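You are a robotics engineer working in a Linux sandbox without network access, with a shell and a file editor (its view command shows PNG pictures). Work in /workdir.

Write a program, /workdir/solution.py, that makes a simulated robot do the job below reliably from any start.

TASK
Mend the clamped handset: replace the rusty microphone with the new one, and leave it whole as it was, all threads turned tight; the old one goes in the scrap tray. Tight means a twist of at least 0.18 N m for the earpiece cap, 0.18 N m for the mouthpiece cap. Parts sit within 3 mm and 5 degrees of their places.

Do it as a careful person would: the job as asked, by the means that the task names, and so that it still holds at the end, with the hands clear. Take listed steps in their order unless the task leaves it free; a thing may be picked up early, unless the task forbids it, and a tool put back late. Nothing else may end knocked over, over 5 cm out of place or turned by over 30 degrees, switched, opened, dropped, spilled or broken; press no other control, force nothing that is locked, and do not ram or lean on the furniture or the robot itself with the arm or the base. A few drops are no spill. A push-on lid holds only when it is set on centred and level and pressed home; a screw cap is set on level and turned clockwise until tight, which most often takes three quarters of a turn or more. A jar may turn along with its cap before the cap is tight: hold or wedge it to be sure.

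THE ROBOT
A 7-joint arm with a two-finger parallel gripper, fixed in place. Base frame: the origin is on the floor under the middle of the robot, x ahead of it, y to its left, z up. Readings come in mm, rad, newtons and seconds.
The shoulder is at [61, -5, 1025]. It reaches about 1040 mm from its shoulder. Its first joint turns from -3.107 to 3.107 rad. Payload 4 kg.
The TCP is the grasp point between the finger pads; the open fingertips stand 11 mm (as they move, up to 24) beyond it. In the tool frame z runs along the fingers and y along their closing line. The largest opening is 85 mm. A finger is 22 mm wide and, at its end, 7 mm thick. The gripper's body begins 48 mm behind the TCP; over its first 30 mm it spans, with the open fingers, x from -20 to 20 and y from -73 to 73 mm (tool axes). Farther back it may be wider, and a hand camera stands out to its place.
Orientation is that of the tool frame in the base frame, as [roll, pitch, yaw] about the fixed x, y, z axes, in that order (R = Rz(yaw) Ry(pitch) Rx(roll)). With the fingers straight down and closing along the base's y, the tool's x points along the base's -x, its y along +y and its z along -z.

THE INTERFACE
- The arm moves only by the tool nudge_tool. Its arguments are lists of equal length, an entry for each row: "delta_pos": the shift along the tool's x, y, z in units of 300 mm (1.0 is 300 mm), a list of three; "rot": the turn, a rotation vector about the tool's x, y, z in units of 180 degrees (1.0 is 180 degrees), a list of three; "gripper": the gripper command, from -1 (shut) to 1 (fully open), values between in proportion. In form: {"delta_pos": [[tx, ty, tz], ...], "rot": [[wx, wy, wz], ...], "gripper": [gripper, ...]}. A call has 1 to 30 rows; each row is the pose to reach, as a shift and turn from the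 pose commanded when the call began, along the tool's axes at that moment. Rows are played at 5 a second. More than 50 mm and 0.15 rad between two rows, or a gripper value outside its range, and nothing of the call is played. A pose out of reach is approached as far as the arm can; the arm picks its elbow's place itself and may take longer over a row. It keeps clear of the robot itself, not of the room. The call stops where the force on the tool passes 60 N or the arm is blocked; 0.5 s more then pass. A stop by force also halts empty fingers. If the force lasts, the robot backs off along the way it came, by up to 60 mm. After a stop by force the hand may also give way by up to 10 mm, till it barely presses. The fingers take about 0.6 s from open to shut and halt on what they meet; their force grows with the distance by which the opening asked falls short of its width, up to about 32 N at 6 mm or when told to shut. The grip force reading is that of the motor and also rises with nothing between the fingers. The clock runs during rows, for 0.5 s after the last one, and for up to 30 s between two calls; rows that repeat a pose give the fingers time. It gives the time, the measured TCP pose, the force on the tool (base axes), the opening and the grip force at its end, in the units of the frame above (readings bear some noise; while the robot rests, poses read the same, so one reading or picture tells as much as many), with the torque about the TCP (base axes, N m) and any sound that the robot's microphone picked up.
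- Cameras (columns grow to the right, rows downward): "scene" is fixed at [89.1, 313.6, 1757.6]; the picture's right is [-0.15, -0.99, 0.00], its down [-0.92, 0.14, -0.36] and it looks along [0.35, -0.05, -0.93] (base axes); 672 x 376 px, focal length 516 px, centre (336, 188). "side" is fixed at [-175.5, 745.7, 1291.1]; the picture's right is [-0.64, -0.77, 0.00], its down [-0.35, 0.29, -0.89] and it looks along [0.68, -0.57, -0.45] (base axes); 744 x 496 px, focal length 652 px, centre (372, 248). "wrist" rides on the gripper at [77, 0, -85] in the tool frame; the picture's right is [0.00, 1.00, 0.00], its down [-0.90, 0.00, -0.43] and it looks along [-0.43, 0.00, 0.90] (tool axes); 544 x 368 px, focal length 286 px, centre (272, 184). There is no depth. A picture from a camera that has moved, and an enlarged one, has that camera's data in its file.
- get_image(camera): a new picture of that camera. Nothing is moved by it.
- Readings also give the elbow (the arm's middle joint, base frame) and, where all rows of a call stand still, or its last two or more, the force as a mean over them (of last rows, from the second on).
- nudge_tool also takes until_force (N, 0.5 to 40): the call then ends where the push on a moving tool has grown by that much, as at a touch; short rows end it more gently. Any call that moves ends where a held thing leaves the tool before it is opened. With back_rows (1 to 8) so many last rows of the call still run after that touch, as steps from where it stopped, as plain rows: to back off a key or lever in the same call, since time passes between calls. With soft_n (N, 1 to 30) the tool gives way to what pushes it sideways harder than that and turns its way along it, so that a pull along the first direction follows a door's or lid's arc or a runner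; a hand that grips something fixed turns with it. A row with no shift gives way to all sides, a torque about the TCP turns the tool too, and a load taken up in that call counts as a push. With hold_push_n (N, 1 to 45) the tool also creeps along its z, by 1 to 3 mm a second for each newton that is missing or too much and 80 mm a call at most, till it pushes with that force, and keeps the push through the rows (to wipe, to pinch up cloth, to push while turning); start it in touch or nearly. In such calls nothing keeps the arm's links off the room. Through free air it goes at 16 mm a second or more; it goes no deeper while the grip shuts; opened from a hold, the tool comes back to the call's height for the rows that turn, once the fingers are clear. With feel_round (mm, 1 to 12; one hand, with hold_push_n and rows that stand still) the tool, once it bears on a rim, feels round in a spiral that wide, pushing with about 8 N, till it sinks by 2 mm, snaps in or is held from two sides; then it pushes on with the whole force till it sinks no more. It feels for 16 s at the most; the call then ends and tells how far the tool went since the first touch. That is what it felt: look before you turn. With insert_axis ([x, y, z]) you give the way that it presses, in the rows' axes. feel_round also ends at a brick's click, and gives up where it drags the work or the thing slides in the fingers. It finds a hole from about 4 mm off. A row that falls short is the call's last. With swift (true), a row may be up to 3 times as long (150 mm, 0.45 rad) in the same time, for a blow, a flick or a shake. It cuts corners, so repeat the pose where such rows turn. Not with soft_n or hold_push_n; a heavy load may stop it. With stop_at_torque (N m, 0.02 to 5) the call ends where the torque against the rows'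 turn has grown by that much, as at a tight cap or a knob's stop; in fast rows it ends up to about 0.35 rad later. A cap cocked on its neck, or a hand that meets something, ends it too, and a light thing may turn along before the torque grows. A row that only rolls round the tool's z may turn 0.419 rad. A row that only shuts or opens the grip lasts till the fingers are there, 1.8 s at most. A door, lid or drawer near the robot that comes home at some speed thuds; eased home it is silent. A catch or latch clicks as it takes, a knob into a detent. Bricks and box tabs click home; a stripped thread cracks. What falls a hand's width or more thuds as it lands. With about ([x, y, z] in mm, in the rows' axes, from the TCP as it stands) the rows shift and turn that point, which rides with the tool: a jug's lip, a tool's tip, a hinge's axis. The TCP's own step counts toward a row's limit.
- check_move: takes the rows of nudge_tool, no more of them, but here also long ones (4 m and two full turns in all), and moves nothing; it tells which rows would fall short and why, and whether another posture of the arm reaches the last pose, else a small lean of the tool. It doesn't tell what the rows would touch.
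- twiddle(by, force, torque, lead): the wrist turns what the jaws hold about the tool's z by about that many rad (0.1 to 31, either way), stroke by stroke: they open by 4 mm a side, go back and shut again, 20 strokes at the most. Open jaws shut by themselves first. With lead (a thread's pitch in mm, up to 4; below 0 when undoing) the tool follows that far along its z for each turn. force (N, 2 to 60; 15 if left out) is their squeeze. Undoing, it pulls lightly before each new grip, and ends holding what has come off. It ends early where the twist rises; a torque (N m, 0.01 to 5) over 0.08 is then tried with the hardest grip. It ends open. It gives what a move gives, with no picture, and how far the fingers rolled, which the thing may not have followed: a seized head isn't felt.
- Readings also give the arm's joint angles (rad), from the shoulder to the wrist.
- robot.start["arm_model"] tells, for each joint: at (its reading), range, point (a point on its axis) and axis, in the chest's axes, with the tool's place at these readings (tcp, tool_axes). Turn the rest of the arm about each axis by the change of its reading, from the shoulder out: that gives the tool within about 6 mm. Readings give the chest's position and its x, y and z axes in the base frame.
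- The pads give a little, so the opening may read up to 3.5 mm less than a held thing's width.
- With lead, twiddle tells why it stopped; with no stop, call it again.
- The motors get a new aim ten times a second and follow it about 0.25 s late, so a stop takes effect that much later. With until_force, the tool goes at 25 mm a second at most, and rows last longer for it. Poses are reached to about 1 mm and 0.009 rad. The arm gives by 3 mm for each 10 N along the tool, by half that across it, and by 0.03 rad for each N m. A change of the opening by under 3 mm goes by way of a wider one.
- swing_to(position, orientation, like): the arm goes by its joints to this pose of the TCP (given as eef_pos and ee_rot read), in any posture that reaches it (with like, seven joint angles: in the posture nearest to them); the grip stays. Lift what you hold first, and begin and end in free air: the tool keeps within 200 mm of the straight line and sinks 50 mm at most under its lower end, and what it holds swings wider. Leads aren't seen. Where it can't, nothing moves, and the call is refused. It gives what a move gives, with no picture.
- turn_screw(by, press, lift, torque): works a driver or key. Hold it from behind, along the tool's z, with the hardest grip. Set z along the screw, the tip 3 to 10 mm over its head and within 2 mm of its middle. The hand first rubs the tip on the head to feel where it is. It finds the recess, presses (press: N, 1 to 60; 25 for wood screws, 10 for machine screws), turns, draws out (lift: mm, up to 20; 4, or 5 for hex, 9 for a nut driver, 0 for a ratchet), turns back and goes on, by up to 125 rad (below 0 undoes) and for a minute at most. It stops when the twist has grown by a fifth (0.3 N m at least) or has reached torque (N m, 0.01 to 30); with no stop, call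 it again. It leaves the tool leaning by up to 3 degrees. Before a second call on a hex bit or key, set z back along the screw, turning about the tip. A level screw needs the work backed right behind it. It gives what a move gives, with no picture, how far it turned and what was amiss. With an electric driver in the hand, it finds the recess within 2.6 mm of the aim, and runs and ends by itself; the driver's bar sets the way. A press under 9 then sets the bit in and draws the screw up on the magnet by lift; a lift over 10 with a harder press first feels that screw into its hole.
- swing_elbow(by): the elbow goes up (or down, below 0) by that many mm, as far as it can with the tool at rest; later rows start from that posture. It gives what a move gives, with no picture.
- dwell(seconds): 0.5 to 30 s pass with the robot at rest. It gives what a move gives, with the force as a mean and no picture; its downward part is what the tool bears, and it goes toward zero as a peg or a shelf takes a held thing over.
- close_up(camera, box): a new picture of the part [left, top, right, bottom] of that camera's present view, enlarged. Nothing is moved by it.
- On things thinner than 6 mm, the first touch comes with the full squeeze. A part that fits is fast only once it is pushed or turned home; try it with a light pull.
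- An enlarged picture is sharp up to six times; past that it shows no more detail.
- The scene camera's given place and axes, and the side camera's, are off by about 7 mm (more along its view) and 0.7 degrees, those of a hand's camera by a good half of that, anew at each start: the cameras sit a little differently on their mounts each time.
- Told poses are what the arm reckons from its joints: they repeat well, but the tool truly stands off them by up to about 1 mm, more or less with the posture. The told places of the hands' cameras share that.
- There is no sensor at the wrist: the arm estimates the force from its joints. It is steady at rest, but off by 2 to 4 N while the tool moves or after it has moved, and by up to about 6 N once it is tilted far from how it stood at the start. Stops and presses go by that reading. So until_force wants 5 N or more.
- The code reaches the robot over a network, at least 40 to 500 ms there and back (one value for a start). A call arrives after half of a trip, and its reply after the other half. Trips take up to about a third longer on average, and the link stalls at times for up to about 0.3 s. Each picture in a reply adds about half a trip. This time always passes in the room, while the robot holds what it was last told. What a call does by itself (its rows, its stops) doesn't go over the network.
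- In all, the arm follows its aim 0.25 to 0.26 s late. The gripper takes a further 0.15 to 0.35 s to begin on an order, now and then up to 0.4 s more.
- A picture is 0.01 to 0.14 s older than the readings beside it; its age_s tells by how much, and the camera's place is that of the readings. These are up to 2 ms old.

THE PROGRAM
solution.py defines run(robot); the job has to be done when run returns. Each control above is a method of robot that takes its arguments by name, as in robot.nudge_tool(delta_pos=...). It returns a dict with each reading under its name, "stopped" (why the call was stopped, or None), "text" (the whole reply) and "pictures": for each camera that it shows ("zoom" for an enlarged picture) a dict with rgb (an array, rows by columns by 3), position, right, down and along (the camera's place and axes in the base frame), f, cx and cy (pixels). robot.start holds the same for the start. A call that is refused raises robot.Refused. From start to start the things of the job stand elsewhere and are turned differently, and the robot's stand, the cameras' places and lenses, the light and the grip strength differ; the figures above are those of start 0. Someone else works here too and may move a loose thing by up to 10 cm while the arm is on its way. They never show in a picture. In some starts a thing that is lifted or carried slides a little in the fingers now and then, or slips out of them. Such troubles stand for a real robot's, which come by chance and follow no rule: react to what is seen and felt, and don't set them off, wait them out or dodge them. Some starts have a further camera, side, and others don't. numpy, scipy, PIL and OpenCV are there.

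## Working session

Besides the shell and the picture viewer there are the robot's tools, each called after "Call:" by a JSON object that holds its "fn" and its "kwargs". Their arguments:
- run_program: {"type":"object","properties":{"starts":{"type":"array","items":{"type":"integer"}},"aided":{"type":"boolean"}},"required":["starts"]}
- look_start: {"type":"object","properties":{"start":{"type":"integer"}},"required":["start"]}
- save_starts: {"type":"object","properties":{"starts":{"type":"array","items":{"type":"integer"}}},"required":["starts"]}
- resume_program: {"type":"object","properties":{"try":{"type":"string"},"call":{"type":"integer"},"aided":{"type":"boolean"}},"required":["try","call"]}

Start 0 reads:
time: 0.0
eef_pos: [535.3, -93.2, 1037.3]
ee_rot: [3.141, 0.0, -3.141]
force: [0.0, 0.0, 0.0]
torque: [0.0, 0.0, 0.0]
gripper_width: 85.3
grasp_force: 0.1
joint angles: [0.243, 0.483, 0.723, 1.351, -0.316, 1.422, -2.674]
elbow: [254.9, 41.1, 1395.0]
chest position: [-0.1, -0.0, 1024.7]
chest axes: [[1.0, 0.0, 0.0], [0.0, 1.0, 0.0], [0.0, 0.0, 1.0]]
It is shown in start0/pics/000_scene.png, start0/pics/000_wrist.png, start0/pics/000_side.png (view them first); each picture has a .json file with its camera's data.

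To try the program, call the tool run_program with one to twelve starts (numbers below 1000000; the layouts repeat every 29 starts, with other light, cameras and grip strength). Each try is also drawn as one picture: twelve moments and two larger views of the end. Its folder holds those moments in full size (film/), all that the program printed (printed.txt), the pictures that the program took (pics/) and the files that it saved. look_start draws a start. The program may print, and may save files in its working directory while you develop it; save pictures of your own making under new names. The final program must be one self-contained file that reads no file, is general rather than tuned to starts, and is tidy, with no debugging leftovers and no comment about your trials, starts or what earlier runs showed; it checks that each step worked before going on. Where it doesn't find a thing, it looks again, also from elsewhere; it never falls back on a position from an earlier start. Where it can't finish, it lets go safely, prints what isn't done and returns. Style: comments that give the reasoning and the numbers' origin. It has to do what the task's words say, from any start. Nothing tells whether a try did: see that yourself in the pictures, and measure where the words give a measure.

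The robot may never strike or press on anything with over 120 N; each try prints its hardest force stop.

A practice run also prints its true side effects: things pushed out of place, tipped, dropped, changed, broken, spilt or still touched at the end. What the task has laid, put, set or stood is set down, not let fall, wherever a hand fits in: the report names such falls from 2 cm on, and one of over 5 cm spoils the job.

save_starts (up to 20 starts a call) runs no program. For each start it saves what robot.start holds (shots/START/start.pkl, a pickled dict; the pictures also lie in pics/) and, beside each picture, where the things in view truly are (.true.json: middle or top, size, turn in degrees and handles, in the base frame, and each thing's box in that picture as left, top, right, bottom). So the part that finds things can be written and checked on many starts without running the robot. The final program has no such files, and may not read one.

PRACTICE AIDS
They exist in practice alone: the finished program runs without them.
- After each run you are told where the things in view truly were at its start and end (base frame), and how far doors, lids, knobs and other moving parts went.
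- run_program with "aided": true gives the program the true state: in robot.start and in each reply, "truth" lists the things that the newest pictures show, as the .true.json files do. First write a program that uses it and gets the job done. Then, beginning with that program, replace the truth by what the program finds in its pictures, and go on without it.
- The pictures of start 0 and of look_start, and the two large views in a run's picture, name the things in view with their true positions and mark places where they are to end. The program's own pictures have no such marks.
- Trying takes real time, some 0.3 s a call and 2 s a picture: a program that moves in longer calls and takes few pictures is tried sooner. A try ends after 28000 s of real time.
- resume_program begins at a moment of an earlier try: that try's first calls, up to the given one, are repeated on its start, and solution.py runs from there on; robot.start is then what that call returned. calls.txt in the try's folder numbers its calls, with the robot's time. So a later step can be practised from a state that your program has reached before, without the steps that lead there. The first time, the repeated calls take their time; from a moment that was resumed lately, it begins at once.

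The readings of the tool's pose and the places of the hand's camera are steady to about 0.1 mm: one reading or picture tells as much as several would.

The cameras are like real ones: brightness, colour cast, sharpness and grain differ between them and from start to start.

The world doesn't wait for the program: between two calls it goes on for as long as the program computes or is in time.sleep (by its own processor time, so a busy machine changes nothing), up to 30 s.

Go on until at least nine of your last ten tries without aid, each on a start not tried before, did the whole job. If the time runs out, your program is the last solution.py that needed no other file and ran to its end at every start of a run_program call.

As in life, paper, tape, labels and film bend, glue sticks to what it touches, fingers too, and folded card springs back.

```bash
cd /workdir; ls -laR . | head -50; cat start0/pics/*.json; nproc; free -g
```

```text
.:
total 16
drwxr-xr-x  4 agent agent 4096 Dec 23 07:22 .
drwxr-xr-x 22 root  root  4096 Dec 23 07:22 ..
drwxr-xr-x  2 agent agent 4096 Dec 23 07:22 pics
drwxr-xr-x  3 agent agent 4096 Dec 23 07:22 start0

./pics:
total 8
drwxr-xr-x 2 agent agent 4096 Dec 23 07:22 .
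drwxr-xr-x 4 agent agent 4096 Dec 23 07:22 ..

./start0:
total 12
drwxr-xr-x 3 agent agent 4096 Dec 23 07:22 .
drwxr-xr-x 4 agent agent 4096 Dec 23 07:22 ..
drwxr-xr-x 2 agent agent 4096 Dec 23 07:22 pics

./start0/pics:
total 1224
drwxr-xr-x 2 agent agent   4096 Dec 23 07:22 .
drwxr-xr-x 3 agent agent   4096 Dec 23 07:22 ..
-rw-r--r-- 1 agent agent    195 Jan  1  1970 000_scene.json
-rw-r--r-- 1 agent agent 396131 Jan  1  1970 000_scene.png
-rw-r--r-- 1 agent agent    196 Jan  1  1970 000_side.json
-rw-r--r-- 1 agent agent 555263 Jan  1  1970 000_side.png
-rw-r--r-- 1 agent agent    193 Jan  1  1970 000_wrist.json
-rw-r--r-- 1 agent agent 277367 Jan  1  1970 000_wrist.png
{"position": [89.1, 313.6, 1757.6], "right": [-0.1507, -0.9886, 0.0], "down": [-0.9231, 0.1407, -0.358], "along": [0.3539, -0.0539, -0.9337], "f": 516.5, "cx": 336.0, "cy": 188.0, "age_s": 0.047}{"position": [-175.5, 745.7, 1291.1], "right": [-0.6424, -0.7663, 0.0], "down": [-0.3456, 0.2897, -0.8925], "along": [0.684, -0.5734, -0.451], "f": 651.7, "cx": 372.0, "cy": 248.0, "age_s": 0.028}{"position": [458.2, -93.1, 1122.3], "right": [-0.0006, 1.0, 0.0004], "down": [0.9032, 0.0004, 0.4291], "along": [0.4291, 0.0005, -0.9032], "f": 286.5, "cx": 272.0, "cy": 184.0, "age_s": 0.042}2
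               total        used        free      shared  buff/cache   available
Mem:               3           0           3           0           0           3
Swap:              0           0           0
```

View /workdir/start0/pics/000_scene.png

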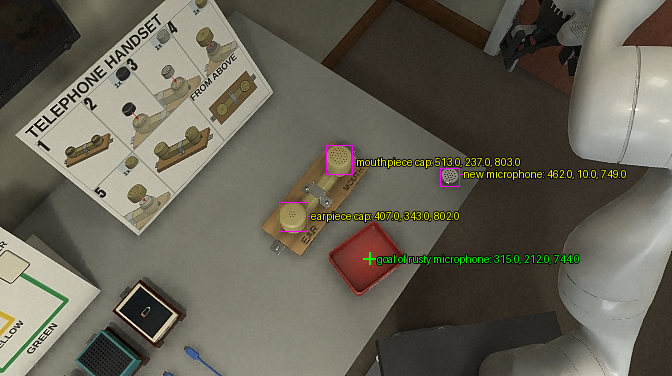

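View /workdir/start0/pics/000_wrist.png

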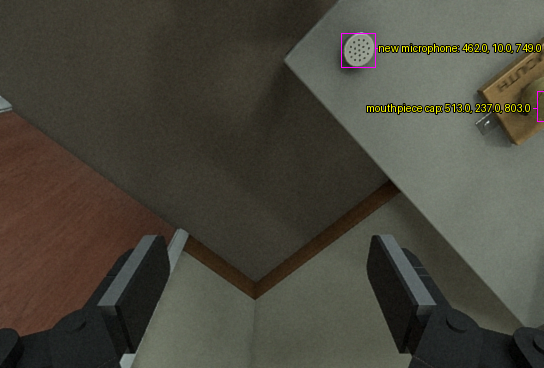

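View /workdir/start0/pics/000_side.png

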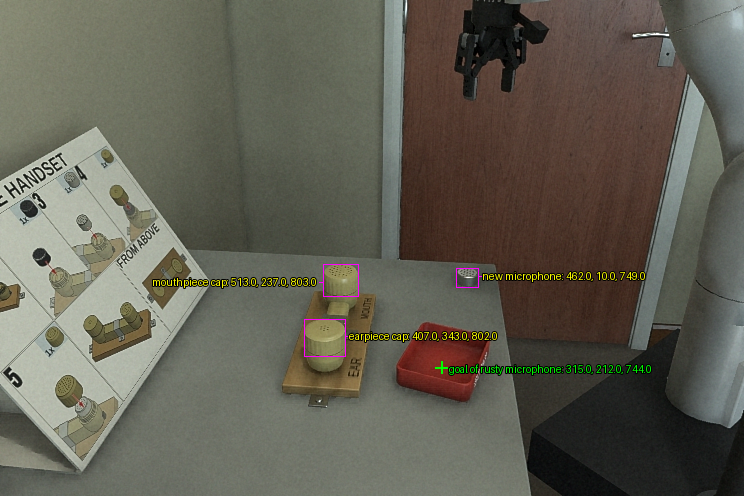

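Call:
{"fn": "save_starts", "kwargs": {"starts": [0,1,2,3,4,5,6,7,8,9,10,11,12,13,14,15,16,17,18,19]}}

```text
shots/0: start.pkl, pics/000_scene.true.json, pics/000_wrist.true.json, pics/000_side.true.json
shots/1: start.pkl, pics/000_scene.true.json, pics/000_wrist.true.json, pics/000_side.true.json
shots/2: start.pkl, pics/000_scene.true.json, pics/000_wrist.true.json, pics/000_side.true.json
shots/3: start.pkl, pics/000_scene.true.json, pics/000_wrist.true.json, pics/000_side.true.json
shots/4: start.pkl, pics/000_scene.true.json, pics/000_wrist.true.json, pics/000_side.true.json
shots/5: start.pkl, pics/000_scene.true.json, pics/000_wrist.true.json, pics/000_side.true.json
shots/6: start.pkl, pics/000_scene.true.json, pics/000_wrist.true.json, pics/000_side.true.json
shots/7: start.pkl, pics/000_scene.true.json, pics/000_wrist.true.json, pics/000_side.true.json
shots/8: start.pkl, pics/000_scene.true.json, pics/000_wrist.true.json, pics/000_side.true.json
shots/9: start.pkl, pics/000_scene.true.json, pics/000_wrist.true.json, pics/000_side.true.json
shots/10: start.pkl, pics/000_scene.true.json, pics/000_wrist.true.json, pics/000_side.true.json
shots/11: start.pkl, pics/000_scene.true.json, pics/000_wrist.true.json, pics/000_side.true.json
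shots/12: start.pkl, pics/000_scene.true.json, pics/000_wrist.true.json, pics/000_side.true.json
shots/13: start.pkl, pics/000_scene.true.json, pics/000_wrist.true.json, pics/000_side.true.json
shots/14: start.pkl, pics/000_scene.true.json, pics/000_wrist.true.json, pics/000_side.true.json
shots/15: start.pkl, pics/000_scene.true.json, pics/000_wrist.true.json, pics/000_side.true.json
shots/16: start.pkl, pics/000_scene.true.json, pics/000_wrist.true.json, pics/000_side.true.json
shots/17: start.pkl, pics/000_scene.true.json, pics/000_wrist.true.json, pics/000_side.true.json
shots/18: start.pkl, pics/000_scene.true.json, pics/000_wrist.true.json, pics/000_side.true.json
shots/19: start.pkl, pics/000_scene.true.json, pics/000_wrist.true.json, pics/000_side.true.json
```

```bash
cd /workdir; ls shots shots/0 shots/0/pics pics | head -80; python3 -c "
import pickle
d=pickle.load(open('shots/0/start.pkl','rb'))
for k,v in d.items():
    if k=='pictures':
        for c,p in v.items(): print(c,{a:(b if a!='rgb' else b.shape) for a,b in p.items()})
    else: print(k,v)
"; cat shots/0/pics/*.true.json; python3 --version; pip list 2>/dev/null
```

```text
pics:

shots:
0
1
10
11
12
13
14
15
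16
17
18
19
2
3
4
5
6
7
8
9

shots/0:
pics
start.pkl

shots/0/pics:
000_scene.json
000_scene.png
000_scene.true.json
000_side.json
000_side.png
000_side.true.json
000_wrist.json
000_wrist.png
000_wrist.true.json
stopped None
text time: 0.0
eef_pos: [535.3, -93.2, 1037.3]
ee_rot: [3.141, 0.0, -3.141]
force: [0.0, 0.0, 0.0]
torque: [0.0, 0.0, 0.0]
gripper_width: 85.3
grasp_force: 0.1
joint angles: [0.243, 0.483, 0.723, 1.351, -0.316, 1.422, -2.674]
elbow: [254.9, 41.1, 1395.0]
chest position: [-0.1, -0.0, 1024.7]
chest axes: [[1.0, 0.0, 0.0], [0.0, 1.0, 0.0], [0.0, 0.0, 1.0]]
time 0.0
eef_pos [535.3, -93.2, 1037.3]
ee_rot [3.141, 0.0, -3.141]
force [0.0, 0.0, 0.0]
torque [0.0, 0.0, 0.0]
gripper_width 85.3
grasp_force 0.1
joint angles [0.243, 0.483, 0.723, 1.351, -0.316, 1.422, -2.674]
elbow [254.9, 41.1, 1395.0]
chest position [-0.1, -0.0, 1024.7]
chest axes [[1.0, 0.0, 0.0], [0.0, 1.0, 0.0], [0.0, 0.0, 1.0]]
scene {'position': array([  89.1,  313.6, 1757.6]), 'right': array([-0.1507, -0.9886,  0.    ]), 'down': array([-0.9231,  0.1407, -0.358 ]), 'along': array([ 0.3539, -0.0539, -0.9337]), 'f': 516.5, 'cx': 336.0, 'cy': 188.0, 'age_s': 0.047, 'rgb': (376, 672, 3)}
wrist {'position': array([ 458.2,  -93.1, 1122.3]), 'right': array([-6.e-04,  1.e+00,  4.e-04]), 'down': array([9.032e-01, 4.000e-04, 4.291e-01]), 'along': array([ 4.291e-01,  5.000e-04, -9.032e-01]), 'f': 286.5, 'cx': 272.0, 'cy': 184.0, 'age_s': 0.042, 'rgb': (368, 544, 3)}
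side {'position': array([-175.5,  745.7, 1291.1]), 'right': array([-0.6424, -0.7663,  0.    ]), 'down': array([-0.3456,  0.2897, -0.8925]), 'along': array([ 0.684 , -0.5734, -0.451 ]), 'f': 651.7, 'cx': 372.0, 'cy': 248.0, 'age_s': 0.028, 'rgb': (496, 744, 3)}
arm_model {'at': [0.2426, 0.48346, 0.72169, 1.35141, -0.31573, 1.42279, -2.67437], 'range': [[-3.05433, 3.05433], [-2.19911, 2.19911], [-3.05433, 3.05433], [0.03491, 2.53073], [-3.05433, 3.05433], [-2.04204, 2.04204], [-3.05433, 3.05433]], 'point': [[60.0, 0.0, -128.4], [61.3, -5.2, 0.0], [157.8, 12.1, 186.3], [255.2, 41.1, 370.6], [441.7, -46.3, 337.8], [535.2, -93.3, 322.1], [535.3, -93.2, 154.7]], 'axis': [[0.0, 0.0, 1.0], [-0.2402, 0.9707, 0.0], [-0.4513, -0.1117, -0.8854], [0.3875, 0.8692, -0.3072], [-0.8828, 0.4459, 0.1479], [0.4508, 0.8926, 0.0], [0.0003, -0.0001, 1.0]], 'slides': [False, False, False, False, False, False, False], 'tcp': [535.2, -93.2, 12.6], 'tool_axes': [[-1.0, 0.0004, 0.0003], [0.0004, 1.0, 0.0001], [-0.0003, 0.0001, -1.0]]}
{"time_s": 0.0, "things": [{"name": "new microphone", "centre": [462.0, 10.0, 749.0], "size": [36.0, 36.0, 18.0], "yaw": 10.0, "tilt": 0, "foot_top_z": [740.0, 758.0], "box": [440, 168, 459, 186]}, {"name": "earpiece cap", "centre": [407.0, 343.0, 802.0], "size": [52.0, 52.0, 24.0], "yaw": -45.0, "tilt": 0, "foot_top_z": [790.0, 814.0], "box": [279, 202, 307, 231]}, {"name": "mouthpiece cap", "centre": [513.0, 237.0, 803.0], "size": [52.0, 52.0, 27.0], "yaw": -45.0, "tilt": 0, "foot_top_z": [790.0, 817.0], "box": [326, 145, 352, 174]}, {"name": "scrap tray", "top": [315.0, 212.0, 744.0], "size": [110.0, 90.0], "yaw": 118.0}]}{"time_s": 0.0, "things": [{"name": "new microphone", "centre": [462.0, 10.0, 749.0], "size": [36.0, 36.0, 18.0], "yaw": 10.0, "tilt": 0, "foot_top_z":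 [740.0, 758.0], "box": [456, 268, 478, 287]}, {"name": "earpiece cap", "centre": [407.0, 343.0, 802.0], "size": [52.0, 52.0, 24.0], "yaw": -45.0, "tilt": 0, "foot_top_z": [790.0, 814.0], "box": [304, 319, 345, 356]}, {"name": "mouthpiece cap", "centre": [513.0, 237.0, 803.0], "size": [52.0, 52.0, 27.0], "yaw": -45.0, "tilt": 0, "foot_top_z": [790.0, 817.0], "box": [323, 264, 358, 296]}, {"name": "scrap tray", "top": [315.0, 212.0, 744.0], "size": [110.0, 90.0], "yaw": 118.0}]}{"time_s": 0.0, "things": [{"name": "new microphone", "centre": [462.0, 10.0, 749.0], "size": [36.0, 36.0, 18.0], "yaw": 10.0, "tilt": 0, "foot_top_z": [740.0, 758.0], "box": [341, 33, 375, 67]}, {"name": "earpiece cap", "centre": [407.0, 343.0, 802.0], "size": [52.0, 52.0, 24.0], "yaw": -45.0, "tilt": 0, "foot_top_z": [790.0, 814.0]}, {"name": "mouthpiece cap", "centre": [513.0, 237.0, 803.0], "size": [52.0, 52.0, 27.0], "yaw": -45.0, "tilt": 0, "foot_top_z": [790.0, 817.0], "box": [537, 91, 544, 121]}, {"name": "scrap tray", "top": [315.0, 212.0, 744.0], "size": [110.0, 90.0], "yaw": 118.0}]}Python 3.13.15
```

Call:
{"fn": "save_starts", "kwargs": {"starts": [20,21,22,23,24,25,26,27,28,29,30,31,32,33,34,35,36,37,38,39]}}

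```text
shots/20: start.pkl, pics/000_scene.true.json, pics/000_wrist.true.json, pics/000_side.true.json
shots/21: start.pkl, pics/000_scene.true.json, pics/000_wrist.true.json, pics/000_side.true.json
shots/22: start.pkl, pics/000_scene.true.json, pics/000_wrist.true.json, pics/000_side.true.json
shots/23: start.pkl, pics/000_scene.true.json, pics/000_wrist.true.json, pics/000_side.true.json
shots/24: start.pkl, pics/000_scene.true.json, pics/000_wrist.true.json, pics/000_side.true.json
shots/25: start.pkl, pics/000_scene.true.json, pics/000_wrist.true.json, pics/000_side.true.json
shots/26: start.pkl, pics/000_scene.true.json, pics/000_wrist.true.json, pics/000_side.true.json
shots/27: start.pkl, pics/000_scene.true.json, pics/000_wrist.true.json, pics/000_side.true.json
shots/28: start.pkl, pics/000_scene.true.json, pics/000_wrist.true.json, pics/000_side.true.json
shots/29: start.pkl, pics/000_scene.true.json, pics/000_wrist.true.json, pics/000_side.true.json
shots/30: start.pkl, pics/000_scene.true.json, pics/000_wrist.true.json, pics/000_side.true.json
shots/31: start.pkl, pics/000_scene.true.json, pics/000_wrist.true.json, pics/000_side.true.json
shots/32: start.pkl, pics/000_scene.true.json, pics/000_wrist.true.json, pics/000_side.true.json
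shots/33: start.pkl, pics/000_scene.true.json, pics/000_wrist.true.json, pics/000_side.true.json
shots/34: start.pkl, pics/000_scene.true.json, pics/000_wrist.true.json, pics/000_side.true.json
shots/35: start.pkl, pics/000_scene.true.json, pics/000_wrist.true.json, pics/000_side.true.json
shots/36: start.pkl, pics/000_scene.true.json, pics/000_wrist.true.json, pics/000_side.true.json
shots/37: start.pkl, pics/000_scene.true.json, pics/000_wrist.true.json, pics/000_side.true.json
shots/38: start.pkl, pics/000_scene.true.json, pics/000_wrist.true.json, pics/000_side.true.json
shots/39: start.pkl, pics/000_scene.true.json, pics/000_wrist.true.json, pics/000_side.true.json
```

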